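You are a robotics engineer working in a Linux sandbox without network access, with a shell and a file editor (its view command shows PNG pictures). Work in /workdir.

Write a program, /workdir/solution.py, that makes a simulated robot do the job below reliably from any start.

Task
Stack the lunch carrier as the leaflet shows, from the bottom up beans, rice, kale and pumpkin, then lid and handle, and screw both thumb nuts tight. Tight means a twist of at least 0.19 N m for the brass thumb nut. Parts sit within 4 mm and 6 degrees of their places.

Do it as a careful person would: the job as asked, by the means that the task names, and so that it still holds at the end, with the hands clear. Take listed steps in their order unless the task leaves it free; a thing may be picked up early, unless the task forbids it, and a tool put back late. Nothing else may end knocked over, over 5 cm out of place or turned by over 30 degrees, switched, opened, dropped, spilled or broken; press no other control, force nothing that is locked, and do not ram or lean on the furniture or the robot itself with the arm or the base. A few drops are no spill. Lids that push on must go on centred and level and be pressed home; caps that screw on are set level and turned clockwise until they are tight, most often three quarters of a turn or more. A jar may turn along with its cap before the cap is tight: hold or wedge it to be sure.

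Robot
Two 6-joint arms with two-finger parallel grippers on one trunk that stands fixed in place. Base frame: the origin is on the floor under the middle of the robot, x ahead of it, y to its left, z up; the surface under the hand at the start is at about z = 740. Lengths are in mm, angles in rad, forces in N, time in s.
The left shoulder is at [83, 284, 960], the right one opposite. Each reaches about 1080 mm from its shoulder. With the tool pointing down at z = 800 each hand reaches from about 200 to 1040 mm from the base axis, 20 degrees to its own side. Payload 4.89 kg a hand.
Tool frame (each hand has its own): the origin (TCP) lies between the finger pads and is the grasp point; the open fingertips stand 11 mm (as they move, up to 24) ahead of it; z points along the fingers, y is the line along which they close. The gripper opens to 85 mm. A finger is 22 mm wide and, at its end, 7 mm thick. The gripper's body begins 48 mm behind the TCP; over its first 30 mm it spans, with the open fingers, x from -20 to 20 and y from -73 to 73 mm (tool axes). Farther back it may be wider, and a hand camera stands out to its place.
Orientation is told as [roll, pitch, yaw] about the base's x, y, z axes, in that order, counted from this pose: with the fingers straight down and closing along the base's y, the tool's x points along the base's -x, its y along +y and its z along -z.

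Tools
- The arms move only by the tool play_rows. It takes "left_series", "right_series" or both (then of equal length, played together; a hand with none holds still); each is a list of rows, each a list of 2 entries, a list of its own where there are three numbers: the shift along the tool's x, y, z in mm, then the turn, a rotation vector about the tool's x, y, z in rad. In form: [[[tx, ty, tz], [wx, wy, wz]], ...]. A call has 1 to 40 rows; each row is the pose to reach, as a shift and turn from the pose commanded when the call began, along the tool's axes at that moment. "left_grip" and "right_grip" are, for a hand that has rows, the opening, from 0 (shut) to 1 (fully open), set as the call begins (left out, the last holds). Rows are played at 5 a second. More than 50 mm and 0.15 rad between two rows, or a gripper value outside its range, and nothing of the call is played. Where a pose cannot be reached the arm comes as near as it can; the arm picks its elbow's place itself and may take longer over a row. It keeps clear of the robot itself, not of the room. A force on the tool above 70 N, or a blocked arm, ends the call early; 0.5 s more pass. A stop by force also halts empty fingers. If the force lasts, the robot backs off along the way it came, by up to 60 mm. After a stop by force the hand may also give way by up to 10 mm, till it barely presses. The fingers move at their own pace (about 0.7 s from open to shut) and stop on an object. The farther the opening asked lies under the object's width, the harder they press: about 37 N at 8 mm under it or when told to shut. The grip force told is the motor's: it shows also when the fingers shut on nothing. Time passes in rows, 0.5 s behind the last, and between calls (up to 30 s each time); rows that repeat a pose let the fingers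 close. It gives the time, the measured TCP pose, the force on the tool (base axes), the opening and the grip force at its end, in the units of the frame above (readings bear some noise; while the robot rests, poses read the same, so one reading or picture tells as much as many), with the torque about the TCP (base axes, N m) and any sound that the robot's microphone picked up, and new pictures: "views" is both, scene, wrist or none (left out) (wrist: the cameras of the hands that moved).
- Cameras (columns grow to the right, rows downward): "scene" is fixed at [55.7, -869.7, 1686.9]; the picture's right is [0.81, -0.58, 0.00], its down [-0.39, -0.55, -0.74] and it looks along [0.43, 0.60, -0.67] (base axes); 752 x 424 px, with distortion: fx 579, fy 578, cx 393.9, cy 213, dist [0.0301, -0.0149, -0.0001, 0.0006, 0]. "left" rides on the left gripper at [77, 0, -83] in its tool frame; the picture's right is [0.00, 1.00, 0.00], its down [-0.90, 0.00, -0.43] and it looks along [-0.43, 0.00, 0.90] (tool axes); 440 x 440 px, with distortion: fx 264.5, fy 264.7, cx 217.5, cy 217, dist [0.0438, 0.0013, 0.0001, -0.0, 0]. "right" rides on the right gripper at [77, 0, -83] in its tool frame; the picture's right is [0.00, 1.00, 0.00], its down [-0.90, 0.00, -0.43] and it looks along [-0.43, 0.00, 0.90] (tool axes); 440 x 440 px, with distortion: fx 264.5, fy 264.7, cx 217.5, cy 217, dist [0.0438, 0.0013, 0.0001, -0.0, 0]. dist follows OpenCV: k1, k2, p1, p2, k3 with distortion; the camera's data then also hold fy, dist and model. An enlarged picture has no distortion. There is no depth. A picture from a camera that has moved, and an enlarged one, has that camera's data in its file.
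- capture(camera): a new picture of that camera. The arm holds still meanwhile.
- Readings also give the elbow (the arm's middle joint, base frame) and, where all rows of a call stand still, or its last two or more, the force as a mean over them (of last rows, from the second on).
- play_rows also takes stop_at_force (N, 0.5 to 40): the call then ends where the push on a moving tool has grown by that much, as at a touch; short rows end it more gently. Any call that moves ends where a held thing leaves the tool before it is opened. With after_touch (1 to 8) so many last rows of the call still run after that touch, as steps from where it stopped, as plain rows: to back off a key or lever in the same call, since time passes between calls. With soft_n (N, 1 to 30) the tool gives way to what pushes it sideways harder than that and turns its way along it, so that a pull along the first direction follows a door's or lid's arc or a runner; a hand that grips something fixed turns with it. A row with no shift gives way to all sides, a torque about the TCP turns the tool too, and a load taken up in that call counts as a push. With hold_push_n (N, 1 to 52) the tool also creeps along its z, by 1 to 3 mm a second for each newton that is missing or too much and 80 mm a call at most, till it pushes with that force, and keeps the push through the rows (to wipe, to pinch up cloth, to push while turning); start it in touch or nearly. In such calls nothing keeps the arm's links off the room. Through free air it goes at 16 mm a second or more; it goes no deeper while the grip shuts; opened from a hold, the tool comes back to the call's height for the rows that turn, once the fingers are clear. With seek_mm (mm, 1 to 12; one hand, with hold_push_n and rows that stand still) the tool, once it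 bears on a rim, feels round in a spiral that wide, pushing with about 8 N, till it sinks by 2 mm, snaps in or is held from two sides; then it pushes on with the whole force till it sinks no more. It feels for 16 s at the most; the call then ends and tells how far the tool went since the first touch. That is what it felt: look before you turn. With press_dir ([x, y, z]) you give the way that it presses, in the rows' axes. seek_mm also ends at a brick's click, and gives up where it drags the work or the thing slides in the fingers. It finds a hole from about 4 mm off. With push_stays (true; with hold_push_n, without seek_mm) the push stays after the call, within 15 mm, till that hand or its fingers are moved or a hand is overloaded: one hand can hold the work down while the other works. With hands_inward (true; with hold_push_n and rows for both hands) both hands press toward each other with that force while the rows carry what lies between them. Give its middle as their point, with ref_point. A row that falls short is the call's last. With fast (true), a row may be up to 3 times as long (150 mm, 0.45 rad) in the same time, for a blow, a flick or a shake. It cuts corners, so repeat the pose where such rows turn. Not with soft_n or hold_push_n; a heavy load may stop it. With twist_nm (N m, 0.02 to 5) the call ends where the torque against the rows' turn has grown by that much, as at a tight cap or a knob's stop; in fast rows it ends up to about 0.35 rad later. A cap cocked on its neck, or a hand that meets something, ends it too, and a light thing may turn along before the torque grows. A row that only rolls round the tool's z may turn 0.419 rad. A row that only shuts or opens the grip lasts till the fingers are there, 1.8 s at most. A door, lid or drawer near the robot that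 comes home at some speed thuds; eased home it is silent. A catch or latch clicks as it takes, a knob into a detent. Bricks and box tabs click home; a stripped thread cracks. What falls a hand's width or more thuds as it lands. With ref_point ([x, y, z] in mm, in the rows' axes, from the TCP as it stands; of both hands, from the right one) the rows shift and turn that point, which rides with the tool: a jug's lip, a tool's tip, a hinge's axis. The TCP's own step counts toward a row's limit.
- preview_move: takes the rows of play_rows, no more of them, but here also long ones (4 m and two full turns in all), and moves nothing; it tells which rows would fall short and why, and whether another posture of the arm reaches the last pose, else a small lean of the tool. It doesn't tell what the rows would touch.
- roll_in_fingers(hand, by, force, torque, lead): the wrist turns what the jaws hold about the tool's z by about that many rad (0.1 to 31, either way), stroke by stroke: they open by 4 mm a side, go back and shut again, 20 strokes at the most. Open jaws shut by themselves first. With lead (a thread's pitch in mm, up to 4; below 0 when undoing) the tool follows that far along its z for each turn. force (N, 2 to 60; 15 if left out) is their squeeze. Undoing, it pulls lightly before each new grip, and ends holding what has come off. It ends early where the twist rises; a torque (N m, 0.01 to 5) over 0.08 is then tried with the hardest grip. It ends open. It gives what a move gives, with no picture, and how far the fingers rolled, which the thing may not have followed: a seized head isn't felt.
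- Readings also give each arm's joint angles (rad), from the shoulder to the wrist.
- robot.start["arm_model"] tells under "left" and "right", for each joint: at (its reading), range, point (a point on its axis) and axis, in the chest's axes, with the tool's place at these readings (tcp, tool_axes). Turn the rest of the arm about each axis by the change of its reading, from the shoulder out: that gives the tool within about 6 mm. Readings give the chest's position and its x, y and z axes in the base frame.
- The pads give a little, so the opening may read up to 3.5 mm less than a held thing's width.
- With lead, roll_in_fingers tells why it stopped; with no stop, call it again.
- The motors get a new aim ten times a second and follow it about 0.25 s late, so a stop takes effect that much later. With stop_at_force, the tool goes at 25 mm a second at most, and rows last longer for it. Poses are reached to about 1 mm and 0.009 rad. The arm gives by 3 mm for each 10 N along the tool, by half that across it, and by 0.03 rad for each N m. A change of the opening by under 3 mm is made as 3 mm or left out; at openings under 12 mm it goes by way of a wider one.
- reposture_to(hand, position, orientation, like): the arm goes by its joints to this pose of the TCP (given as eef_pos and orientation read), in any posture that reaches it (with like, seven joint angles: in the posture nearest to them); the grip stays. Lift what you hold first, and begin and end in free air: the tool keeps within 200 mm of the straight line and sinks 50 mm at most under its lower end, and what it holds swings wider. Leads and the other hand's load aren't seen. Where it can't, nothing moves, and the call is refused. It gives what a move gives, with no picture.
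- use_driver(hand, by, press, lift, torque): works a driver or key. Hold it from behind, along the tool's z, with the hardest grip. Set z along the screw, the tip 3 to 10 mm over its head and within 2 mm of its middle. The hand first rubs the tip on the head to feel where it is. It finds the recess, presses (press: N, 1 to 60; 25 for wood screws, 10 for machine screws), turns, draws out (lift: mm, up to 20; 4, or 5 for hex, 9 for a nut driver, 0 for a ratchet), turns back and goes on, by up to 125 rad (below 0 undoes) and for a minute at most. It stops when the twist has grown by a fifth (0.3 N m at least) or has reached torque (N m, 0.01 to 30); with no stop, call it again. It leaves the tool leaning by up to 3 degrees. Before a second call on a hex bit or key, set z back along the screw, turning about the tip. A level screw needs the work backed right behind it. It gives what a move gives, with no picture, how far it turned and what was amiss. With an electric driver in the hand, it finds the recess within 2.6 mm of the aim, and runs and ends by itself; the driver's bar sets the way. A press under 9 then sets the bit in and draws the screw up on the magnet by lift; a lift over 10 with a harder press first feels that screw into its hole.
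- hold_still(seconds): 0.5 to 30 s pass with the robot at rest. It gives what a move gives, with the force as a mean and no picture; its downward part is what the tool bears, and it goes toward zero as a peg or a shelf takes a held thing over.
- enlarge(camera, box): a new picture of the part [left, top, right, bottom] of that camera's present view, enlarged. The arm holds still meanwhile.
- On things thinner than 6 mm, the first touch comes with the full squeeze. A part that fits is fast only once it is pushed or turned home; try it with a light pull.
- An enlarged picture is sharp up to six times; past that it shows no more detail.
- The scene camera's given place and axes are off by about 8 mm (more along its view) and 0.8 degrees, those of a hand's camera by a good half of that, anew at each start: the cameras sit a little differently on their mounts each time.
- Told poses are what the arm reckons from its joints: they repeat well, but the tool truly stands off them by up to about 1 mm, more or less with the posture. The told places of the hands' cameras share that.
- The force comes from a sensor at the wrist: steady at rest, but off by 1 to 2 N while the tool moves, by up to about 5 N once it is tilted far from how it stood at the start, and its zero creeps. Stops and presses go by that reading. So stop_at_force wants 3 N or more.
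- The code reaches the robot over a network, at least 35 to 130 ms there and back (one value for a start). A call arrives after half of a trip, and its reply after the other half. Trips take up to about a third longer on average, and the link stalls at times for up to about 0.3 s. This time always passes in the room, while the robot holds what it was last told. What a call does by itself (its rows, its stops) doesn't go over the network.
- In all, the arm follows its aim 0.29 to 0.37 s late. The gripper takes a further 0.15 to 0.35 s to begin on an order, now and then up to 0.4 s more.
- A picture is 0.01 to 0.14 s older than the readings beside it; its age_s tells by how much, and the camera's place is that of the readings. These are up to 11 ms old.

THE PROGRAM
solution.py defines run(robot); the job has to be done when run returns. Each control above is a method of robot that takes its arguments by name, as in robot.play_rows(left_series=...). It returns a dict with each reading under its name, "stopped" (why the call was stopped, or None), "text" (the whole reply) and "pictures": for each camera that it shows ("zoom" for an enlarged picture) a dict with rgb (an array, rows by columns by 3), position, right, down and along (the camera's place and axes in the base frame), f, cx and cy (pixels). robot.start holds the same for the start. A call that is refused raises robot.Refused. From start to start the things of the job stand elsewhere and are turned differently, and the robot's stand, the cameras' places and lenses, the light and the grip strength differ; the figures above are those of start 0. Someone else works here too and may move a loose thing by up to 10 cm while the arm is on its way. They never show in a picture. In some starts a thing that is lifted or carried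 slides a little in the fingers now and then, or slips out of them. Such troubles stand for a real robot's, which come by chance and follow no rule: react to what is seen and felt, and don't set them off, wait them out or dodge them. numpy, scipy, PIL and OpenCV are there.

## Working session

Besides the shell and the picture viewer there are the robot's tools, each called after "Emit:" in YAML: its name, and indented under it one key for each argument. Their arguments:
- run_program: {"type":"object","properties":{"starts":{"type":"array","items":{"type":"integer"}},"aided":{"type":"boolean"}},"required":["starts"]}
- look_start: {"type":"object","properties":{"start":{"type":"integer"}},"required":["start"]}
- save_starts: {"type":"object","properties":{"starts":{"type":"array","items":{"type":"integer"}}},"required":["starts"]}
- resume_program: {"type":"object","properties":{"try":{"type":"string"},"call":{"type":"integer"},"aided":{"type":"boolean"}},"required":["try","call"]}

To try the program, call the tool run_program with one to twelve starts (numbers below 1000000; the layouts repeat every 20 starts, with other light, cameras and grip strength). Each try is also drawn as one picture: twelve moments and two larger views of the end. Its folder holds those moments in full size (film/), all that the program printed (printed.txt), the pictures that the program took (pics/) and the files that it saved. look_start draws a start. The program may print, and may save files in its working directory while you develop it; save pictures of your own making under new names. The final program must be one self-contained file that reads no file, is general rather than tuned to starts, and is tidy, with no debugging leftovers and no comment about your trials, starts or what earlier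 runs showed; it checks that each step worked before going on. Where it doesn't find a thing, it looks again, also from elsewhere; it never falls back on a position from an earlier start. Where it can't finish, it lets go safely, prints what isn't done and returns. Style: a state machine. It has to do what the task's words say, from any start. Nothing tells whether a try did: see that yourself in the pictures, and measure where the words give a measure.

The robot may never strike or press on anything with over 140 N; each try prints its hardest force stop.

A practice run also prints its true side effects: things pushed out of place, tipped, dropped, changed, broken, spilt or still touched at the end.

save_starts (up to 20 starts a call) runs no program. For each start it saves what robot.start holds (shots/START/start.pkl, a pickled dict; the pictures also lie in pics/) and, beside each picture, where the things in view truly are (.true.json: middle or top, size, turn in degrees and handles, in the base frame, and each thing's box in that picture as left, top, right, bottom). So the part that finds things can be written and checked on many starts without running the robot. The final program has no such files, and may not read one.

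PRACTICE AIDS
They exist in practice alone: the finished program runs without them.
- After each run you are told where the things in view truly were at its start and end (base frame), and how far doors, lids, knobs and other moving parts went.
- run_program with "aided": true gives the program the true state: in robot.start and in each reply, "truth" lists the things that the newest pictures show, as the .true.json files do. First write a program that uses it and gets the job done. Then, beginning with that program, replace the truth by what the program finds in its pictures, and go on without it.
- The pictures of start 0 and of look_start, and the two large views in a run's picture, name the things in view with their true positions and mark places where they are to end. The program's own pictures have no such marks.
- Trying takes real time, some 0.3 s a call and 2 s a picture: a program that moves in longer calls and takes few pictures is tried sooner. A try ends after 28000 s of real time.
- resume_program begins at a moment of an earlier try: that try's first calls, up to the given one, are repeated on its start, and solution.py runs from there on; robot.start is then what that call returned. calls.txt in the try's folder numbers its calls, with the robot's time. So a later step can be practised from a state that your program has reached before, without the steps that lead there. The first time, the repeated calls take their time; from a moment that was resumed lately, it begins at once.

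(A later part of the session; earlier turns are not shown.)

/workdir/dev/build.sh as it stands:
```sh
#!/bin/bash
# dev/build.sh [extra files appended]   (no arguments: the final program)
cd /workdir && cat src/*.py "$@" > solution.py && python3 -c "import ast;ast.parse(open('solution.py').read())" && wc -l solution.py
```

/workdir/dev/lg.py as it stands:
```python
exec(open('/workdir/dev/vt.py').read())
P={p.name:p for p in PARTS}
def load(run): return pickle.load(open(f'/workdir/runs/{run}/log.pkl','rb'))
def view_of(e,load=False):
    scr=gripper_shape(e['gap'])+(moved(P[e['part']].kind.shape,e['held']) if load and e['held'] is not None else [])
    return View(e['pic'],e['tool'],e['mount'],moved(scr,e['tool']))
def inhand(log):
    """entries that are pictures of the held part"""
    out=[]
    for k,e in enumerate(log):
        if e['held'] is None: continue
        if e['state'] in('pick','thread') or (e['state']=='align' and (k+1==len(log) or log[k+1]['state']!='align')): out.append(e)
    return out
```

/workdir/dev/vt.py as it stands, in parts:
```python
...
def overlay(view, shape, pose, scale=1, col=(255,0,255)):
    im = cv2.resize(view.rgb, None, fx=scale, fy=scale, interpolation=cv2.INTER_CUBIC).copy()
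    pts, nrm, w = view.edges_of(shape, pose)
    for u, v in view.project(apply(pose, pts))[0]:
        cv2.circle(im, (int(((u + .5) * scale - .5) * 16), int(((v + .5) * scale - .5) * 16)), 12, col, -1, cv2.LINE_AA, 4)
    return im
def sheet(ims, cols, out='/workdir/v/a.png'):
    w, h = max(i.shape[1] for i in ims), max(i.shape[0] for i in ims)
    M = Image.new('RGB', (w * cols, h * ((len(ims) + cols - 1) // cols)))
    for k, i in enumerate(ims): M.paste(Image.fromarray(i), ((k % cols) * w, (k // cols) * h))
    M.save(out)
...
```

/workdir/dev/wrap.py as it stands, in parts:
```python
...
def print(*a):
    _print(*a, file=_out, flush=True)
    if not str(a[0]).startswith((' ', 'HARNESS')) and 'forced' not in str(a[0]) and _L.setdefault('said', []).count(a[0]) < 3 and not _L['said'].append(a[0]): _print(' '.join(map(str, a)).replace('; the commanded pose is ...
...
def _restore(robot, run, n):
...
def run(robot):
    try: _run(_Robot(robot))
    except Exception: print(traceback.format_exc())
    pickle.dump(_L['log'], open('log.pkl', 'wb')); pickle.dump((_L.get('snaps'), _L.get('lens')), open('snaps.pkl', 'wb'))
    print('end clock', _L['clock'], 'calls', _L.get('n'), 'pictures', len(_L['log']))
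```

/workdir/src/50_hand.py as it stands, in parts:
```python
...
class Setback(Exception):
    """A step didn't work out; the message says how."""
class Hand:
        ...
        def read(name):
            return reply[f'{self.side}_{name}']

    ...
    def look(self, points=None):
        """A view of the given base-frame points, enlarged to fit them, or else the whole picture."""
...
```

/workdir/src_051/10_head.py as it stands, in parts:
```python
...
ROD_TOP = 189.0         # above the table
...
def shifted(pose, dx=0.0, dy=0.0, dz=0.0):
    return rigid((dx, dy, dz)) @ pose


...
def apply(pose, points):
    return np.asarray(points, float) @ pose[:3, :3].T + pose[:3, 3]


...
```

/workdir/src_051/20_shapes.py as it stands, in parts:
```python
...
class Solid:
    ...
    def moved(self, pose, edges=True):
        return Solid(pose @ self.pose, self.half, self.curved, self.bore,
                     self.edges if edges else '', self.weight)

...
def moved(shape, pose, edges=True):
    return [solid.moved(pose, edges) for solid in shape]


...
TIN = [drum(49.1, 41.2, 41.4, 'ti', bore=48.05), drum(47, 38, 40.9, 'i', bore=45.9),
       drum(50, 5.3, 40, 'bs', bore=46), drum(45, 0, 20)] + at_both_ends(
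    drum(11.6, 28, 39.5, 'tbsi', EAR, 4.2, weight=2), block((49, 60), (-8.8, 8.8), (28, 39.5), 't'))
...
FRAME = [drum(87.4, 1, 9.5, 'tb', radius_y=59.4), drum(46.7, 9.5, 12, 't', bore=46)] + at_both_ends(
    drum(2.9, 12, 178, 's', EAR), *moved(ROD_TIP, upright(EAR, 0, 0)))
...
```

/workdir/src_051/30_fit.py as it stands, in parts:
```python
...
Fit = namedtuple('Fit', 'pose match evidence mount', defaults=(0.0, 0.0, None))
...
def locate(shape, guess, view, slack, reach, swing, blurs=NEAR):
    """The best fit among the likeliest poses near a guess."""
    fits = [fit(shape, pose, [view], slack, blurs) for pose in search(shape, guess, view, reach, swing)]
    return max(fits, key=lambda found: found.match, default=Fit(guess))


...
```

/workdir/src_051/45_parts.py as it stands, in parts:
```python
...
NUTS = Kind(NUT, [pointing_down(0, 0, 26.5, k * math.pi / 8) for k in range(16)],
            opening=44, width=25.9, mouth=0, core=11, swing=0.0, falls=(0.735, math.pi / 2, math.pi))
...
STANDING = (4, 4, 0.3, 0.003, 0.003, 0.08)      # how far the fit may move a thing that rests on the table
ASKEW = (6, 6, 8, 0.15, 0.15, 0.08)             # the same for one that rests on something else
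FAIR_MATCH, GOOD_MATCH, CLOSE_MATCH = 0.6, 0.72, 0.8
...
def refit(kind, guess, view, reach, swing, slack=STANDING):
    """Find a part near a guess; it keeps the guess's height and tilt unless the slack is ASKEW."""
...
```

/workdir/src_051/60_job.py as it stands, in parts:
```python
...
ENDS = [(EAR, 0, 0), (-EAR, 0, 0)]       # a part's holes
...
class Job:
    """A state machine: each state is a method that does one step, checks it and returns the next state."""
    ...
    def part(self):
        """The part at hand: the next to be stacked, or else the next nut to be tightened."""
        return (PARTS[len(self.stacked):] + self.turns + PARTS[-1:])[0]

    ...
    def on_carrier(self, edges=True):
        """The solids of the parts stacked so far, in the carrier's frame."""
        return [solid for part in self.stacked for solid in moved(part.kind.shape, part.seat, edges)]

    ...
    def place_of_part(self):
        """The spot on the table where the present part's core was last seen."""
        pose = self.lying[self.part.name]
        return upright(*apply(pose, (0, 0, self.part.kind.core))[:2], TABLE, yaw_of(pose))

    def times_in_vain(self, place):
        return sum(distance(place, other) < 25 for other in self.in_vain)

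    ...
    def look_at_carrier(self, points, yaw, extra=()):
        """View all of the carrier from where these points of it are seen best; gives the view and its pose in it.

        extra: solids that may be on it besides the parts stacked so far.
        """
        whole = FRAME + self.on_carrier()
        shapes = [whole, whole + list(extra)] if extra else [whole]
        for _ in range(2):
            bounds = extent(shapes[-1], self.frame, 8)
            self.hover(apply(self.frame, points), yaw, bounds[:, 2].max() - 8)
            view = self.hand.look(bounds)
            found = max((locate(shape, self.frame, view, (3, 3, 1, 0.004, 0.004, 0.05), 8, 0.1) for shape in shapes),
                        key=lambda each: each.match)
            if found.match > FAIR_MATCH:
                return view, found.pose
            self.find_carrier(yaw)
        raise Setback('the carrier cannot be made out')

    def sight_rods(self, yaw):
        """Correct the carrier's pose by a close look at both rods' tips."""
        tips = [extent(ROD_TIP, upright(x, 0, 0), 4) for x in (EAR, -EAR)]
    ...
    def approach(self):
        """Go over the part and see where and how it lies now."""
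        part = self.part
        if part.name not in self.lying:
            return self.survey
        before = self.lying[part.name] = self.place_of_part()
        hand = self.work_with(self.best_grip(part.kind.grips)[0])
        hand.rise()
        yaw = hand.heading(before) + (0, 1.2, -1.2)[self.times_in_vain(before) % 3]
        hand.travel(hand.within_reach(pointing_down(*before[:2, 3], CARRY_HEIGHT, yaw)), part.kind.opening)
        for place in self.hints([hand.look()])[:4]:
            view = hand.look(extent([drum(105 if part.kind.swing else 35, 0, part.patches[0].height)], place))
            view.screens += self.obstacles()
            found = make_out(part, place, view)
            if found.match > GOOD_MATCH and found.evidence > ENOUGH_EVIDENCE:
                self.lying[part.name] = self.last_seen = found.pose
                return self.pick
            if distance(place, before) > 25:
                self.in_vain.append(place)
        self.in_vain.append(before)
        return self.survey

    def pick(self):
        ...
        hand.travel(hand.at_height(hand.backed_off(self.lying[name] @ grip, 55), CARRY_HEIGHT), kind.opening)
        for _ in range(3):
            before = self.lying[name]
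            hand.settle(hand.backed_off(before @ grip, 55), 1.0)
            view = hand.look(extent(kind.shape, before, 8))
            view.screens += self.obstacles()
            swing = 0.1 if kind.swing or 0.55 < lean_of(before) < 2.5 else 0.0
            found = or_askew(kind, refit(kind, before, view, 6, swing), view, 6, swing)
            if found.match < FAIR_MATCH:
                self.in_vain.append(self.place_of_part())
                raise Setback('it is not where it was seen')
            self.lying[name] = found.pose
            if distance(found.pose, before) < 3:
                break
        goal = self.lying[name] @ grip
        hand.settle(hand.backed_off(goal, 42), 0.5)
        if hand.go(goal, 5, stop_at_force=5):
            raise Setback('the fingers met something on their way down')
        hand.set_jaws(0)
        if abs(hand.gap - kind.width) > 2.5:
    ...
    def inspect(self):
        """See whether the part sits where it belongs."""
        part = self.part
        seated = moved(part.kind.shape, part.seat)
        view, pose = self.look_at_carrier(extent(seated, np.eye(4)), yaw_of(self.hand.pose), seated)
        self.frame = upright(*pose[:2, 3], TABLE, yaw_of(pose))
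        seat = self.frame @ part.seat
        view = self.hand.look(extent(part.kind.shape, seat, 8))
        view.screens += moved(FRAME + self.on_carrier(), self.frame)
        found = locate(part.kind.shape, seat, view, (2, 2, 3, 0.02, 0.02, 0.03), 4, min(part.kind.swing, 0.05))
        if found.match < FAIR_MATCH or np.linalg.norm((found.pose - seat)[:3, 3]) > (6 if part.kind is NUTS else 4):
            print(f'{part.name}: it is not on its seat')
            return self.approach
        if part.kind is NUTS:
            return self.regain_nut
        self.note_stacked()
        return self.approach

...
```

```bash
cd /workdir && python3 - <<'E'
p='src/60_job.py'; s=open(p).read()
old=s[s.index("        view = self.hand.look(bounds)\n        view.screens += moved(FRAME + self.on_carrier(), self.frame)\n        heights"):s.index("        self.lying[part.name] = self.last_seen = found.pose\n        return self.pick\n\n    def inspect")]
new='''        view = self.hand.look(bounds)
        top = moved(self.stacked[-1].kind.shape, self.stacked[-1].seat) if self.stacked else FRAME
        bare = locate(top, self.frame, view, STANDING, 8, 0.1)      # fits best if nothing lies on the stack
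        view.screens += moved(FRAME + self.on_carrier(), self.frame)
        heights = np.arange(4, ROD_TOP + 10 - part.kind.mouth - part.seat[2, 3], 20)
        fits = [refit(part.kind, shifted(seat, dz=dz), view, 42, 0.6, ASKEW) for dz in heights]
        found = max([Fit(seat)] + [each for each in fits if each.pose[2, 3] > seat[2, 3] - 8], key=lambda each: each.evidence)
        if found.match < max(GOOD_MATCH, bare.match) or np.abs(apply(found.pose, ENDS) - apply(seat, ENDS)).max() < 4:
            return self.inspect
'''
s=s.replace(old,new)
old='''        if found.match < FAIR_MATCH or np.linalg.norm((found.pose - seat)[:3, 3]) > (6 if part.kind is NUTS else 4):
'''
new='''        least, within = (FAIR_MATCH, 6) if part.kind is NUTS else (GOOD_MATCH, 4)
        if found.match < least or np.linalg.norm((found.pose - seat)[:3, 3]) > within:
'''
assert old in s; s=s.replace(old,new)
old='''            if found.match < FAIR_MATCH:
                self.in_vain.append(self.place_of_part())
                raise Setback('it is not where it was seen')
'''
new='''            if found.match < FAIR_MATCH or self.is_taken(found.pose):
                self.in_vain.append(self.place_of_part())
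                raise Setback('it is not where it was seen')
'''
assert old in s; s=s.replace(old,new)
old='''    def times_in_vain(self, place):'''
new='''    def is_taken(self, pose):
        """Whether what is seen at that pose is a stacked part that looks like the present one."""
        twins = [self.frame @ part.seat for part in self.stacked if part.kind is self.part.kind]
        return any(np.linalg.norm((twin - pose)[:3, 3]) < 18 for twin in twins)

    def times_in_vain(self, place):'''
s=s.replace(old,new)
open(p,'w').write(s)
E
grep -n "pick rice\|search_stack" runs/051_start112/dev.txt; sed -n 110,130p runs/051_start112/calls.txt | cut -c1-120; cat dev/t4.py
```

```text
41:   195 #109 pick rice tin left
51:   222 #122 search_stack rice tin left
53:   223 #124 pick rice tin left
92:   321 #187 search_stack rice tin left
99:   334 #196 pick rice tin left
195:   627 #393 search_stack first nut left
110 201.7 s play_rows
111 203.8 s play_rows
112 203.9 s enlarge
113 205.2 s play_rows
114 208.1 s play_rows
115 210.2 s play_rows
116 212.0 s play_rows
117 212.1 s enlarge
118 214.3 s play_rows
119 216.4 s play_rows
120 218.5 s play_rows
121 220.4 s play_rows
122 221.5 s play_rows
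123 223.2 s play_rows
124 223.3 s enlarge
125 228.3 s play_rows
126 231.2 s play_rows
127 233.1 s play_rows
128 233.2 s enlarge
129 236.1 s play_rows
130 236.2 s enlarge
def _resume(robot, run, n):
    job, name = _restore(robot, run, n)
    Job.start = getattr(Job, name)
    job.run()
MOST_SURVEYS = 2
MOST_STEPS = 20
def _run(robot):
    _dropper([])
    snaps = pickle.load(open('/workdir/runs/046_start44/snaps.pkl', 'rb'))[0]
    _resume(robot, '046_start44', 180)
```

```bash
cd /workdir && cat > dev/t6.py <<'E'
def _run(robot):
    job, name = _restore(robot, '051_start112', 122)
    Job.start = getattr(Job, name)
    real = Job.approach
    def approach(self): return real(self) if len(self.stacked) < 2 else self.finish
    approach.__name__ = 'approach'
    Job.approach = approach
    job.run()
E
dev/build.sh dev/wrap.py dev/t6.py
```

```text
1477 solution.py
```

Emit:
resume_program:
  try: "051_start112"
  call: 122

```text
start 112: the program ran to its end; ended at 288 s after 44 calls; force stops 0; side effects: none; picture: runs/052_start112/film.png
truly, at the start (base frame, mm): lunch carrier frame middle [550.0, 54.0, 834.0], turned 96.0 degrees; blue bean tin middle [710.0, -161.0, 761.0], turned -89.0 degrees; red rice tin middle [393.0, 263.0, 761.0], turned 44.0 degrees; yellow kale tin middle [463.0, -157.0, 761.0], turned 44.0 degrees; green pumpkin tin middle [665.0, 276.0, 761.0], turned -84.0 degrees; lunch carrier lid middle [745.0, 73.0, 758.0], turned -18.0 degrees; lunch carrier handle middle [489.0, -362.0, 774.0], turned 114.0 degrees; brass thumb nut middle [729.0, 444.0, 748.0], turned -168.0 degrees; brass thumb nut middle [766.0, 300.0, 748.0], turned -7.0 degrees; lunch carrier leaflet middle [958.0, -3.0, 873.0], turned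 -88.0 degrees
truly, at the end (base frame, mm): lunch carrier frame middle [550.0, 54.0, 834.0], turned 96.0 degrees; blue bean tin middle [550.0, 55.0, 773.0], turned -84.0 degrees; red rice tin middle [551.0, 54.0, 809.0], turned -84.0 degrees; yellow kale tin middle [463.0, -157.0, 761.0], turned 44.0 degrees; green pumpkin tin middle [665.0, 276.0, 761.0], turned -84.0 degrees; lunch carrier lid middle [745.0, 73.0, 758.0], turned -18.0 degrees; lunch carrier handle middle [489.0, -362.0, 774.0], turned 114.0 degrees; brass thumb nut middle [729.0, 444.0, 748.0], turned -168.0 degrees; brass thumb nut middle [766.0, 300.0, 748.0], turned -7.0 degrees
rice tin: it is not on its seat
Not done: the kale tin is not in its place.
Not done: the pumpkin tin is not in its place.
Not done: the lid is not in its place.
Not done: the handle is not in its place.
Not done: the first nut is not in its place.
Not done: the second nut is not in its place.
end clock 288.5 calls 44 pictures 14
```

```bash
cd /workdir && cut -c1-200 runs/052_start112/dev.txt | head -30; grep -v "held\|lower\|carrier\|skim\|close\|grip " runs/051_start111/dev.txt | sed -n '/approach second nut/,/run_down second/p' | cut -c1-180
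```

```text
   222 #1 search_stack rice tin left
    on stack 1:0.99/322 0:0.99/326 17:0.77/214 21:0.66/158 23:0.65/147 31:0.51/11 inspect (522.0 180.7 947.1 yaw -16.9 tilt 0.0 0.2) None
   224 #3 inspect rice tin left
rice tin: it is not on its seat
     m 0.96 0.68 0.50
   232 #6 approach rice tin left
    made out 0:0.96/506 at [493. 204. 770.] None
   236 #10 pick rice tin left
    grip left (492.3 251.7 788.0 yaw 0.3 tilt 0.0 0.0) room 63
    held (-0.2 47.1 47.1 yaw -0.1 tilt 0.1 0.2) gap 5.3  m 0.96 0.95
    close 0:0.96/608
   252 #20 align rice tin left
    skim to (491.8 251.8 877.8 yaw 0.6 tilt 0.2 0.5) left 232
    carrier (551.6 54.6 740.0 yaw -83.6 tilt -0.0 0.0)  m 0.96 0.94
    held (-0.3 47.3 47.3 yaw -0.0 tilt -0.1 0.1) gap 5.3  m 0.93
   266 #32 thread rice tin left
    lower [10  2  3] z 942.2 F [-0.6  0.1 -1.3] 
    held (-0.3 47.3 47.2 yaw -0.0 tilt -0.0 -0.1) gap 5.3  m 0.93
    lower [100.9   5.    6. ] z 840.5 F [-1.3  0.3 -1.8] 
    lower [12.2  1.5  5. ] z 836.0 F [-0.1  0.2 -1.5] stopped in row 8 (left hand): the force on the tool changed 
   280 #39 inspect rice tin left
     m 0.69 0.97 0.98
   283 #42 finish kale tin left
Not done: the kale tin is not in its place.
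Not done: the pumpkin tin is not in its place.
Not done: the lid is not in its place.
Not done: the handle is not in its place.
Not done: the first nut is not in its place.
Not done: the second nut is not in its place.
end clock 288.5 calls 44 pictures 14
   651 #357 approach second nut left
    made out 0:0.95/154 180:0.61/48 at [753. 497. 751.] None
   657 #360 pick second nut left
   668 #368 align second nut left
   671 #370 recover second nut left
   676 #372 approach second nut left
    made out 0:0.44/-22 180:0.45/-22 42:0.48/-6 90:0.98/192 at [681. 431. 753.] None
   678 #375 pick second nut left
   696 #383 recover second nut left
   701 #385 approach second nut left
    made out 0:0.48/-7 180:0.44/-26 42:0.59/34 90:0.97/193 at [721. 453. 753.] None
   703 #388 pick second nut left
   722 #396 put_down second nut left
   726 #398 recover second nut left
   730 #400 approach second nut left
    made out 0:0.85/119 180:0.87/165 at [726. 457. 746.] None
   734 #403 pick second nut left
   747 #410 put_down second nut left
   767 #417 approach second nut left
    made out 0:0.34/-54 180:0.39/-49 42:0.50/0 90:0.93/178 at [653. 419. 753.] None
   772 #420 pick second nut left
   790 #427 put_down second nut left
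   807 #433 approach second nut left
    made out 0:0.98/166 180:0.62/57 at [526. 396. 751.] None
   810 #436 pick second nut left
   822 #444 align second nut left
   839 #456 set_nut second nut left
   846 #459 run_down second nut left
```

```bash
cd /workdir; dev/build.sh dev/wrap.py
```

```text
1469 solution.py
```

Emit:
run_program:
  starts: [100,101,102,103,104,105,106,107,108,109,130,132]

```text
start 100: the program ran to its end; ended at 1095 s after 595 calls; force stops 0; side effects: none; picture: runs/053_start100/film.png
truly, at the start (base frame, mm): lunch carrier frame middle [512.0, 243.0, 834.0], turned -148.0 degrees; blue bean tin middle [677.0, -142.0, 761.0], turned -80.0 degrees; red rice tin middle [597.0, 492.0, 761.0], turned 95.0 degrees; yellow kale tin middle [484.0, -184.0, 761.0], turned -96.0 degrees; green pumpkin tin middle [748.0, 305.0, 761.0], turned -166.0 degrees; lunch carrier lid middle [733.0, 120.0, 758.0], turned -66.0 degrees; lunch carrier handle middle [613.0, -348.0, 774.0], turned 86.0 degrees; brass thumb nut middle [761.0, 420.0, 748.0], turned -148.0 degrees; brass thumb nut middle [530.0, 55.0, 748.0], turned 22.0 degrees
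truly, at the end (base frame, mm): lunch carrier frame middle [511.0, 243.0, 834.0], turned -148.0 degrees; blue bean tin middle [511.0, 243.0, 773.0], turned -148.0 degrees; red rice tin middle [511.0, 242.0, 809.0], turned 32.0 degrees; yellow kale tin middle [511.0, 243.0, 845.0], turned -148.0 degrees; green pumpkin tin middle [511.0, 243.0, 880.0], turned -148.0 degrees; lunch carrier lid middle [511.0, 243.0, 913.0], turned -148.0 degrees; lunch carrier handle middle [511.0, 243.0, 944.0], turned -148.0 degrees; brass thumb nut middle [570.0, 280.0, 926.0], turned -173.0 degrees; brass thumb nut middle [453.0, 207.0, 926.0], turned -39.0 degrees
rice tin: the fingers met something on their way down
pumpkin tin: the left hand did not arrive (stopped in row 6 (left hand): the held thing left the tool)
The first nut bears 0.34 N m.
The second nut bears 0.29 N m.
end clock 1095.2 calls 595 pictures 113

start 101: the program ran to its end; ended at 1006 s after 561 calls; force stops 0; side effects: none; picture: runs/053_start101/film.png
truly, at the start (base frame, mm): lunch carrier frame middle [503.0, 3.0, 834.0], turned -87.0 degrees; blue bean tin middle [714.0, -241.0, 761.0], turned -104.0 degrees; red rice tin middle [461.0, 326.0, 761.0], turned -68.0 degrees; yellow kale tin middle [516.0, -222.0, 761.0], turned 135.0 degrees; green pumpkin tin middle [619.0, 215.0, 761.0], turned -102.0 degrees; lunch carrier lid middle [726.0, 11.0, 758.0], turned -86.0 degrees; lunch carrier handle middle [683.0, -468.0, 774.0], turned -39.0 degrees; brass thumb nut middle [779.0, 236.0, 748.0], turned 124.0 degrees; brass thumb nut middle [773.0, 303.0, 748.0], turned 47.0 degrees
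truly, at the end (base frame, mm): lunch carrier frame middle [503.0, 2.0, 834.0], turned -89.0 degrees; blue bean tin middle [502.0, 2.0, 773.0], turned -89.0 degrees; red rice tin middle [503.0, 3.0, 809.0], turned -89.0 degrees; yellow kale tin middle [502.0, 3.0, 845.0], turned -89.0 degrees; green pumpkin tin middle [502.0, 2.0, 880.0], turned -89.0 degrees; lunch carrier lid middle [503.0, 2.0, 913.0], turned -88.0 degrees; lunch carrier handle middle [503.0, 1.0, 944.0], turned -89.0 degrees; brass thumb nut middle [504.0, -67.0, 926.0], turned -25.0 degrees; brass thumb nut middle [501.0, 71.0, 926.0], turned -137.0 degrees
The first nut bears 0.32 N m.
The second nut bears 0.27 N m.
end clock 1005.9 calls 561 pictures 106

start 102: the program ran to its end; ended at 1020 s after 586 calls; force stops 0; side effects: none; picture: runs/053_start102/film.png
truly, at the start (base frame, mm): lunch carrier frame middle [544.0, -45.0, 834.0], turned 114.0 degrees; blue bean tin middle [753.0, -187.0, 761.0], turned -67.0 degrees; red rice tin middle [630.0, 212.0, 761.0], turned 165.0 degrees; yellow kale tin middle [554.0, -306.0, 761.0], turned 173.0 degrees; green pumpkin tin middle [908.0, 320.0, 761.0], turned 169.0 degrees; lunch carrier lid middle [758.0, 36.0, 758.0], turned 102.0 degrees; lunch carrier handle middle [921.0, -368.0, 774.0], turned 72.0 degrees; brass thumb nut middle [672.0, 350.0, 748.0], turned 170.0 degrees; brass thumb nut middle [755.0, 306.0, 748.0], turned 2.0 degrees
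truly, at the end (base frame, mm): lunch carrier frame middle [543.0, -45.0, 834.0], turned 112.0 degrees; blue bean tin middle [543.0, -46.0, 773.0], turned 111.0 degrees; red rice tin middle [543.0, -45.0, 809.0], turned 112.0 degrees; yellow kale tin middle [544.0, -45.0, 845.0], turned -69.0 degrees; green pumpkin tin middle [543.0, -46.0, 880.0], turned 112.0 degrees; lunch carrier lid middle [544.0, -46.0, 913.0], turned 112.0 degrees; lunch carrier handle middle [543.0, -44.0, 944.0], turned 111.0 degrees; brass thumb nut middle [518.0, 19.0, 926.0], turned 37.0 degrees; brass thumb nut middle [569.0, -109.0, 926.0], turned -115.0 degrees
The first nut bears 0.28 N m.
The second nut bears 0.26 N m.
end clock 1019.5 calls 586 pictures 106

start 103: the program ran to its end; ended at 1130 s after 638 calls; force stops 0; side effects: none; picture: runs/053_start103/film.png
truly, at the start (base frame, mm): lunch carrier frame middle [573.0, -57.0, 834.0], turned 174.0 degrees; blue bean tin middle [781.0, -365.0, 761.0], turned 175.0 degrees; red rice tin middle [588.0, 205.0, 761.0], turned -61.0 degrees; yellow kale tin middle [535.0, -267.0, 761.0], turned -82.0 degrees; green pumpkin tin middle [760.0, 208.0, 761.0], turned -106.0 degrees; lunch carrier lid middle [773.0, -163.0, 758.0], turned 105.0 degrees; lunch carrier handle middle [575.0, -395.0, 774.0], turned -175.0 degrees; brass thumb nut middle [902.0, 181.0, 748.0], turned 122.0 degrees; brass thumb nut middle [643.0, 357.0, 748.0], turned -89.0 degrees
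truly, at the end (base frame, mm): lunch carrier frame middle [572.0, -57.0, 834.0], turned 173.0 degrees; blue bean tin middle [572.0, -56.0, 773.0], turned 173.0 degrees; red rice tin middle [573.0, -57.0, 809.0], turned -8.0 degrees; yellow kale tin middle [573.0, -57.0, 845.0], turned -8.0 degrees; green pumpkin tin middle [572.0, -57.0, 880.0], turned 172.0 degrees; lunch carrier lid middle [572.0, -57.0, 913.0], turned 172.0 degrees; lunch carrier handle middle [571.0, -57.0, 944.0], turned -8.0 degrees; brass thumb nut middle [641.0, -66.0, 926.0], turned 61.0 degrees; brass thumb nut middle [504.0, -48.0, 926.0], turned -152.0 degrees
pumpkin tin: the left hand did not arrive (stopped in row 6 (left hand): the held thing left the tool)
pumpkin tin: the left hand did not arrive (stopped in row 5 (left hand): the held thing left the tool)
pumpkin tin: it is not where it was seen
The first nut bears 0.28 N m.
The second nut bears 0.28 N m.
end clock 1129.7 calls 638 pictures 116

start 104: the program ran to its end; ended at 1052 s after 611 calls; force stops 0; side effects: none; picture: runs/053_start104/film.png
truly, at the start (base frame, mm): lunch carrier frame middle [547.0, -143.0, 834.0], turned 50.0 degrees; blue bean tin middle [655.0, -432.0, 761.0], turned -81.0 degrees; red rice tin middle [725.0, 56.0, 761.0], turned -177.0 degrees; yellow kale tin middle [430.0, -379.0, 761.0], turned -60.0 degrees; green pumpkin tin middle [702.0, 319.0, 761.0], turned -23.0 degrees; lunch carrier lid middle [736.0, -107.0, 758.0], turned -75.0 degrees; lunch carrier handle middle [770.0, -310.0, 774.0], turned -101.0 degrees; brass thumb nut middle [463.0, 115.0, 748.0], turned 135.0 degrees; brass thumb nut middle [652.0, 191.0, 748.0], turned -24.0 degrees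; lunch carrier leaflet middle [936.0, -277.0, 873.0], turned -88.0 degrees
truly, at the end (base frame, mm): lunch carrier frame middle [547.0, -144.0, 834.0], turned 50.0 degrees; blue bean tin middle [547.0, -144.0, 773.0], turned 50.0 degrees; red rice tin middle [547.0, -144.0, 809.0], turned -130.0 degrees; yellow kale tin middle [548.0, -144.0, 844.0], turned 50.0 degrees; green pumpkin tin middle [547.0, -145.0, 880.0], turned 50.0 degrees; lunch carrier lid middle [547.0, -144.0, 913.0], turned -130.0 degrees; lunch carrier handle middle [547.0, -145.0, 944.0], turned -130.0 degrees; brass thumb nut middle [503.0, -197.0, 926.0], turned 139.0 degrees; brass thumb nut middle [591.0, -91.0, 926.0], turned -26.0 degrees
The first nut bears 0.28 N m.
The second nut bears 0.30 N m.
end clock 1051.5 calls 611 pictures 106

start 105: the program ran to its end; ended at 1092 s after 627 calls; force stops 0; side effects: none; picture: runs/053_start105/film.png
truly, at the start (base frame, mm): lunch carrier frame middle [612.0, -63.0, 834.0], turned 7.0 degrees; blue bean tin middle [797.0, -357.0, 761.0], turned 115.0 degrees; red rice tin middle [567.0, 120.0, 761.0], turned 170.0 degrees; yellow kale tin middle [516.0, -224.0, 761.0], turned -13.0 degrees; green pumpkin tin middle [811.0, 152.0, 761.0], turned -71.0 degrees; lunch carrier lid middle [812.0, -143.0, 758.0], turned -108.0 degrees; lunch carrier handle middle [742.0, -561.0, 774.0], turned -144.0 degrees; brass thumb nut middle [729.0, 340.0, 748.0], turned -26.0 degrees; brass thumb nut middle [863.0, 277.0, 748.0], turned -142.0 degrees
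truly, at the end (base frame, mm): lunch carrier frame middle [611.0, -63.0, 834.0], turned 8.0 degrees; blue bean tin middle [611.0, -63.0, 773.0], turned -172.0 degrees; red rice tin middle [611.0, -63.0, 809.0], turned -172.0 degrees; yellow kale tin middle [612.0, -64.0, 844.0], turned 8.0 degrees; green pumpkin tin middle [611.0, -64.0, 880.0], turned 8.0 degrees; lunch carrier lid middle [611.0, -64.0, 913.0], turned 8.0 degrees; lunch carrier handle middle [611.0, -64.0, 944.0], turned 8.0 degrees; brass thumb nut middle [543.0, -73.0, 926.0], turned -96.0 degrees; brass thumb nut middle [680.0, -54.0, 926.0], turned 166.0 degrees
bean tin: its place in the fingers cannot be made out
bean tin: its place in the fingers cannot be made out
bean tin: its place in the fingers cannot be made out
The first nut bears 0.30 N m.
The second nut bears 0.29 N m.
end clock 1091.4 calls 627 pictures 122

start 106: the program ran to its end; ended at 1000 s after 569 calls; force stops 0; side effects: none; picture: runs/053_start106/film.png
truly, at the start (base frame, mm): lunch carrier frame middle [597.0, 37.0, 834.0], turned -115.0 degrees; blue bean tin middle [807.0, -223.0, 761.0], turned 179.0 degrees; red rice tin middle [508.0, 394.0, 761.0], turned 132.0 degrees; yellow kale tin middle [520.0, -233.0, 761.0], turned 74.0 degrees; green pumpkin tin middle [763.0, 137.0, 761.0], turned -85.0 degrees; lunch carrier lid middle [783.0, -52.0, 758.0], turned -86.0 degrees; lunch carrier handle middle [900.0, -379.0, 774.0], turned -12.0 degrees; brass thumb nut middle [854.0, 124.0, 748.0], turned -138.0 degrees; brass thumb nut middle [869.0, 214.0, 748.0], turned 147.0 degrees; lunch carrier leaflet middle [1009.0, -87.0, 873.0], turned -88.0 degrees
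truly, at the end (base frame, mm): lunch carrier frame middle [594.0, 37.0, 834.0], turned -118.0 degrees; blue bean tin middle [593.0, 37.0, 773.0], turned -118.0 degrees; red rice tin middle [594.0, 37.0, 809.0], turned -118.0 degrees; yellow kale tin middle [594.0, 38.0, 845.0], turned 62.0 degrees; green pumpkin tin middle [594.0, 37.0, 880.0], turned 62.0 degrees; lunch carrier lid middle [594.0, 38.0, 913.0], turned -118.0 degrees; lunch carrier handle middle [594.0, 36.0, 944.0], turned -118.0 degrees; brass thumb nut middle [561.0, -24.0, 926.0], turned -135.0 degrees; brass thumb nut middle [626.0, 98.0, 926.0], turned 152.0 degrees
bean tin: it is not where it was seen
The first nut bears 0.27 N m.
The second nut bears 0.26 N m.
end clock 999.8 calls 569 pictures 109

start 107: the program ran to its end; ended at 990 s after 574 calls; force stops 0; side effects: none; picture: runs/053_start107/film.png
truly, at the start (base frame, mm): lunch carrier frame middle [554.0, -51.0, 834.0], turned -10.0 degrees; blue bean tin middle [788.0, -238.0, 761.0], turned 103.0 degrees; red rice tin middle [569.0, 178.0, 761.0], turned 69.0 degrees; yellow kale tin middle [517.0, -274.0, 761.0], turned -104.0 degrees; green pumpkin tin middle [748.0, 216.0, 761.0], turned -81.0 degrees; lunch carrier lid middle [770.0, -38.0, 758.0], turned -13.0 degrees; lunch carrier handle middle [785.0, -495.0, 774.0], turned -136.0 degrees; brass thumb nut middle [777.0, 399.0, 748.0], turned -105.0 degrees; brass thumb nut middle [542.0, 360.0, 748.0], turned -47.0 degrees
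truly, at the end (base frame, mm): lunch carrier frame middle [553.0, -51.0, 834.0], turned -11.0 degrees; blue bean tin middle [553.0, -52.0, 773.0], turned 169.0 degrees; red rice tin middle [554.0, -52.0, 809.0], turned -11.0 degrees; yellow kale tin middle [554.0, -52.0, 845.0], turned 169.0 degrees; green pumpkin tin middle [554.0, -52.0, 880.0], turned -11.0 degrees; lunch carrier lid middle [554.0, -52.0, 913.0], turned -11.0 degrees; lunch carrier handle middle [553.0, -52.0, 944.0], turned -11.0 degrees; brass thumb nut middle [621.0, -64.0, 926.0], turned 172.0 degrees; brass thumb nut middle [486.0, -38.0, 926.0], turned -118.0 degrees
first nut: the fingers shut at 0.0 mm
The first nut bears 0.28 N m.
The second nut bears 0.28 N m.
end clock 990.0 calls 574 pictures 109

start 108: the program ran to its end; ended at 1028 s after 577 calls; force stops 0; side effects: none; picture: runs/053_start108/film.png
truly, at the start (base frame, mm): lunch carrier frame middle [514.0, 16.0, 834.0], turned -127.0 degrees; blue bean tin middle [782.0, -188.0, 761.0], turned 14.0 degrees; red rice tin middle [605.0, 271.0, 761.0], turned 169.0 degrees; yellow kale tin middle [557.0, -237.0, 761.0], turned -148.0 degrees; green pumpkin tin middle [802.0, 225.0, 761.0], turned -79.0 degrees; lunch carrier lid middle [721.0, -8.0, 758.0], turned 132.0 degrees; lunch carrier handle middle [597.0, -427.0, 774.0], turned -116.0 degrees; brass thumb nut middle [854.0, 354.0, 748.0], turned -101.0 degrees; brass thumb nut middle [759.0, 400.0, 748.0], turned 87.0 degrees
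truly, at the end (base frame, mm): lunch carrier frame middle [512.0, 16.0, 834.0], turned -129.0 degrees; blue bean tin middle [512.0, 16.0, 773.0], turned 51.0 degrees; red rice tin middle [512.0, 16.0, 809.0], turned -129.0 degrees; yellow kale tin middle [512.0, 17.0, 845.0], turned -129.0 degrees; green pumpkin tin middle [512.0, 16.0, 880.0], turned 51.0 degrees; lunch carrier lid middle [513.0, 16.0, 913.0], turned 51.0 degrees; lunch carrier handle middle [512.0, 15.0, 944.0], turned -129.0 degrees; brass thumb nut middle [468.0, -38.0, 926.0], turned -107.0 degrees; brass thumb nut middle [555.0, 69.0, 926.0], turned 91.0 degrees
The first nut bears 0.28 N m.
The second nut bears 0.26 N m.
end clock 1027.8 calls 577 pictures 106

start 109: the program ran to its end; ended at 1026 s after 595 calls; force stops 0; side effects: none; picture: runs/053_start109/film.png
truly, at the start (base frame, mm): lunch carrier frame middle [518.0, 71.0, 834.0], turned -167.0 degrees; blue bean tin middle [692.0, -95.0, 761.0], turned -85.0 degrees; red rice tin middle [447.0, 224.0, 761.0], turned -1.0 degrees; yellow kale tin middle [550.0, -118.0, 761.0], turned 76.0 degrees; green pumpkin tin middle [734.0, 318.0, 761.0], turned -79.0 degrees; lunch carrier lid middle [737.0, 108.0, 758.0], turned -92.0 degrees; lunch carrier handle middle [528.0, -329.0, 774.0], turned 133.0 degrees; brass thumb nut middle [594.0, 256.0, 748.0], turned 62.0 degrees; brass thumb nut middle [510.0, 365.0, 748.0], turned -149.0 degrees
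truly, at the end (base frame, mm): lunch carrier frame middle [516.0, 70.0, 834.0], turned -168.0 degrees; blue bean tin middle [517.0, 72.0, 773.0], turned -168.0 degrees; red rice tin middle [516.0, 71.0, 809.0], turned 12.0 degrees; yellow kale tin middle [516.0, 70.0, 845.0], turned 11.0 degrees; green pumpkin tin middle [517.0, 71.0, 880.0], turned 11.0 degrees; lunch carrier lid middle [517.0, 70.0, 913.0], turned -169.0 degrees; lunch carrier handle middle [516.0, 70.0, 944.0], turned -168.0 degrees; brass thumb nut middle [584.0, 84.0, 926.0], turned 11.0 degrees; brass thumb nut middle [449.0, 56.0, 926.0], turned 163.0 degrees
bean tin: it is not where it was seen
The first nut bears 0.32 N m.
The second nut bears 0.26 N m.
end clock 1025.8 calls 595 pictures 109

start 130: the program ran to its end; ended at 1008 s after 579 calls; force stops 0; side effects: none; picture: runs/053_start130/film.png
truly, at the start (base frame, mm): lunch carrier frame middle [472.0, 41.0, 834.0], turned -29.0 degrees; blue bean tin middle [694.0, -153.0, 761.0], turned 163.0 degrees; red rice tin middle [581.0, 253.0, 761.0], turned -89.0 degrees; yellow kale tin middle [438.0, -178.0, 761.0], turned -177.0 degrees; green pumpkin tin middle [752.0, 267.0, 761.0], turned -83.0 degrees; lunch carrier lid middle [750.0, 49.0, 758.0], turned -91.0 degrees; lunch carrier handle middle [560.0, -276.0, 774.0], turned -12.0 degrees; brass thumb nut middle [494.0, 290.0, 748.0], turned -102.0 degrees; brass thumb nut middle [628.0, 425.0, 748.0], turned -18.0 degrees; lunch carrier leaflet middle [948.0, 15.0, 873.0], turned -88.0 degrees
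truly, at the end (base frame, mm): lunch carrier frame middle [470.0, 41.0, 834.0], turned -28.0 degrees; blue bean tin middle [470.0, 41.0, 773.0], turned 152.0 degrees; red rice tin middle [470.0, 41.0, 809.0], turned -29.0 degrees; yellow kale tin middle [470.0, 41.0, 845.0], turned 151.0 degrees; green pumpkin tin middle [470.0, 40.0, 881.0], turned -28.0 degrees; lunch carrier lid middle [470.0, 40.0, 913.0], turned 152.0 degrees; lunch carrier handle middle [469.0, 41.0, 944.0], turned -28.0 degrees; brass thumb nut middle [409.0, 74.0, 926.0], turned 179.0 degrees; brass thumb nut middle [531.0, 8.0, 926.0], turned -118.0 degrees
The first nut bears 0.26 N m.
The second nut bears 0.27 N m.
end clock 1007.6 calls 579 pictures 106

start 132: the program ran to its end; ended at 1005 s after 574 calls; force stops 0; side effects: none; picture: runs/053_start132/film.png
truly, at the start (base frame, mm): lunch carrier frame middle [550.0, 54.0, 834.0], turned 96.0 degrees; blue bean tin middle [710.0, -161.0, 761.0], turned -89.0 degrees; red rice tin middle [393.0, 263.0, 761.0], turned 44.0 degrees; yellow kale tin middle [463.0, -157.0, 761.0], turned 44.0 degrees; green pumpkin tin middle [665.0, 276.0, 761.0], turned -84.0 degrees; lunch carrier lid middle [745.0, 73.0, 758.0], turned -18.0 degrees; lunch carrier handle middle [489.0, -362.0, 774.0], turned 114.0 degrees; brass thumb nut middle [729.0, 444.0, 748.0], turned -168.0 degrees; brass thumb nut middle [766.0, 300.0, 748.0], turned -7.0 degrees; lunch carrier leaflet middle [958.0, -3.0, 873.0], turned -88.0 degrees
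truly, at the end (base frame, mm): lunch carrier frame middle [550.0, 54.0, 834.0], turned 95.0 degrees; blue bean tin middle [551.0, 54.0, 773.0], turned -86.0 degrees; red rice tin middle [550.0, 55.0, 809.0], turned -85.0 degrees; yellow kale tin middle [550.0, 55.0, 845.0], turned 95.0 degrees; green pumpkin tin middle [550.0, 54.0, 880.0], turned -85.0 degrees; lunch carrier lid middle [551.0, 54.0, 913.0], turned -85.0 degrees; lunch carrier handle middle [550.0, 55.0, 944.0], turned 95.0 degrees; brass thumb nut middle [557.0, -14.0, 926.0], turned 28.0 degrees; brass thumb nut middle [544.0, 123.0, 926.0], turned -162.0 degrees
bean tin: it is not where it was seen
The first nut bears 0.31 N m.
The second nut bears 0.27 N m.
end clock 1004.6 calls 574 pictures 109
```

```bash
cd /workdir; awk '/approach bean/{f=1} f{print} /approach rice/{exit}' runs/053_start105/dev.txt | cut -c1-160
cat > dev/a10.py <<'E'
exec(open('/workdir/dev/lg.py').read())
log=load('053_start105')
es=[e for e in log if e['part']=='bean tin' and e['held'] is not None and e['state'] in('pick','align')]
print([(e['state'],e['n']) for e in es])
ims=[]
for e in [es[0],es[4],es[-1]][:3]:
    v=view_of(e); ims.append(overlay(v,TIN,e['tool']@e['held'],1))
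sheet(ims,3)
E
python3 dev/a10.py
```

```text
    64 #38 approach bean tin right
    made out 0:0.97/626 at [ 796. -357.  770.] None
    80 #41 pick bean tin right
    grip right (752.8 -377.0 788.0 yaw -65.3 tilt 0.0 0.0) room 124
bean tin: its place in the fingers cannot be made out
   100 #51 recover bean tin right
   104 #52 align bean tin right
    carrier (612.2 -65.0 740.0 yaw 5.7 tilt 0.0 0.0)  m 0.80 0.73
bean tin: its place in the fingers cannot be made out
   113 #59 recover bean tin right
   116 #60 align bean tin right
    carrier (612.4 -66.7 740.0 yaw 4.3 tilt 0.0 0.0)  m 0.77 0.70
bean tin: its place in the fingers cannot be made out
   123 #67 recover bean tin right
   126 #68 align bean tin right
    carrier (612.2 -63.8 740.0 yaw 6.7 tilt 0.0 0.0)  m 0.77 0.69
bean tin: its place in the fingers cannot be made out
   132 #75 recover bean tin right
   136 #76 put_down bean tin right
    skim to (619.7 -440.4 1049.5 yaw -15.9 tilt 0.2 0.4) left 0
    lower [66  5  5] z 796.8 F [ 0.  -0.1 -1. ] 
    lower [16.   1.5  3. ] z 788.9 F [0.  0.2 0.6] stopped in row 10 (right hand): the force on the tool change
   153 #82 approach bean tin right
    made out 0:0.97/553 at [ 607. -486.  770.] None
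   154 #85 pick bean tin right
    grip right (615.7 -438.9 788.0 yaw -11.0 tilt 0.0 0.0) room 113
    held (-0.0 47.6 48.1 yaw -0.6 tilt -0.1 -0.0) gap 5.1  m 0.94 0.96
    close 0:0.94/579
   171 #94 align bean tin right
    skim to (637.7 -222.6 877.6 yaw 0.1 tilt 0.3 -0.1) left 118
    carrier (611.9 -62.6 740.0 yaw 7.3 tilt 0.0 0.0)  m 0.95 0.86
    held (-0.0 47.7 48.1 yaw -0.5 tilt -0.3 -0.2) gap 5.1  m 0.93
   187 #107 thread bean tin right
    lower [10  2  3] z 942.8 F [ 0.5 -0.1 -1.3] 
    held (-0.0 47.7 48.0 yaw -0.6 tilt -0.3 -0.2) gap 5.1  m 0.93
    lower [136.7   5.    6. ] z 805.5 F [ 0.2 -0.1 -1.4] 
    lower [12.4  1.5  5. ] z 800.2 F [ 0.5 -0.4 -1.5] stopped in row 9 (right hand): the force on the tool changed
   204 #114 inspect bean tin right
     m 0.82 0.96 0.99
   206 #117 approach rice tin right
[('pick', 51), ('align', 54), ('align', 55), ('align', 56), ('align', 59), ('align', 62), ('align', 63), ('align', 64), ('align', 67), ('align', 70), ('align', 71), ('align', 72), ('align', 75), ('pick', 94), ('align', 98), ('align', 99), ('align', 100), ('align', 103)]
```

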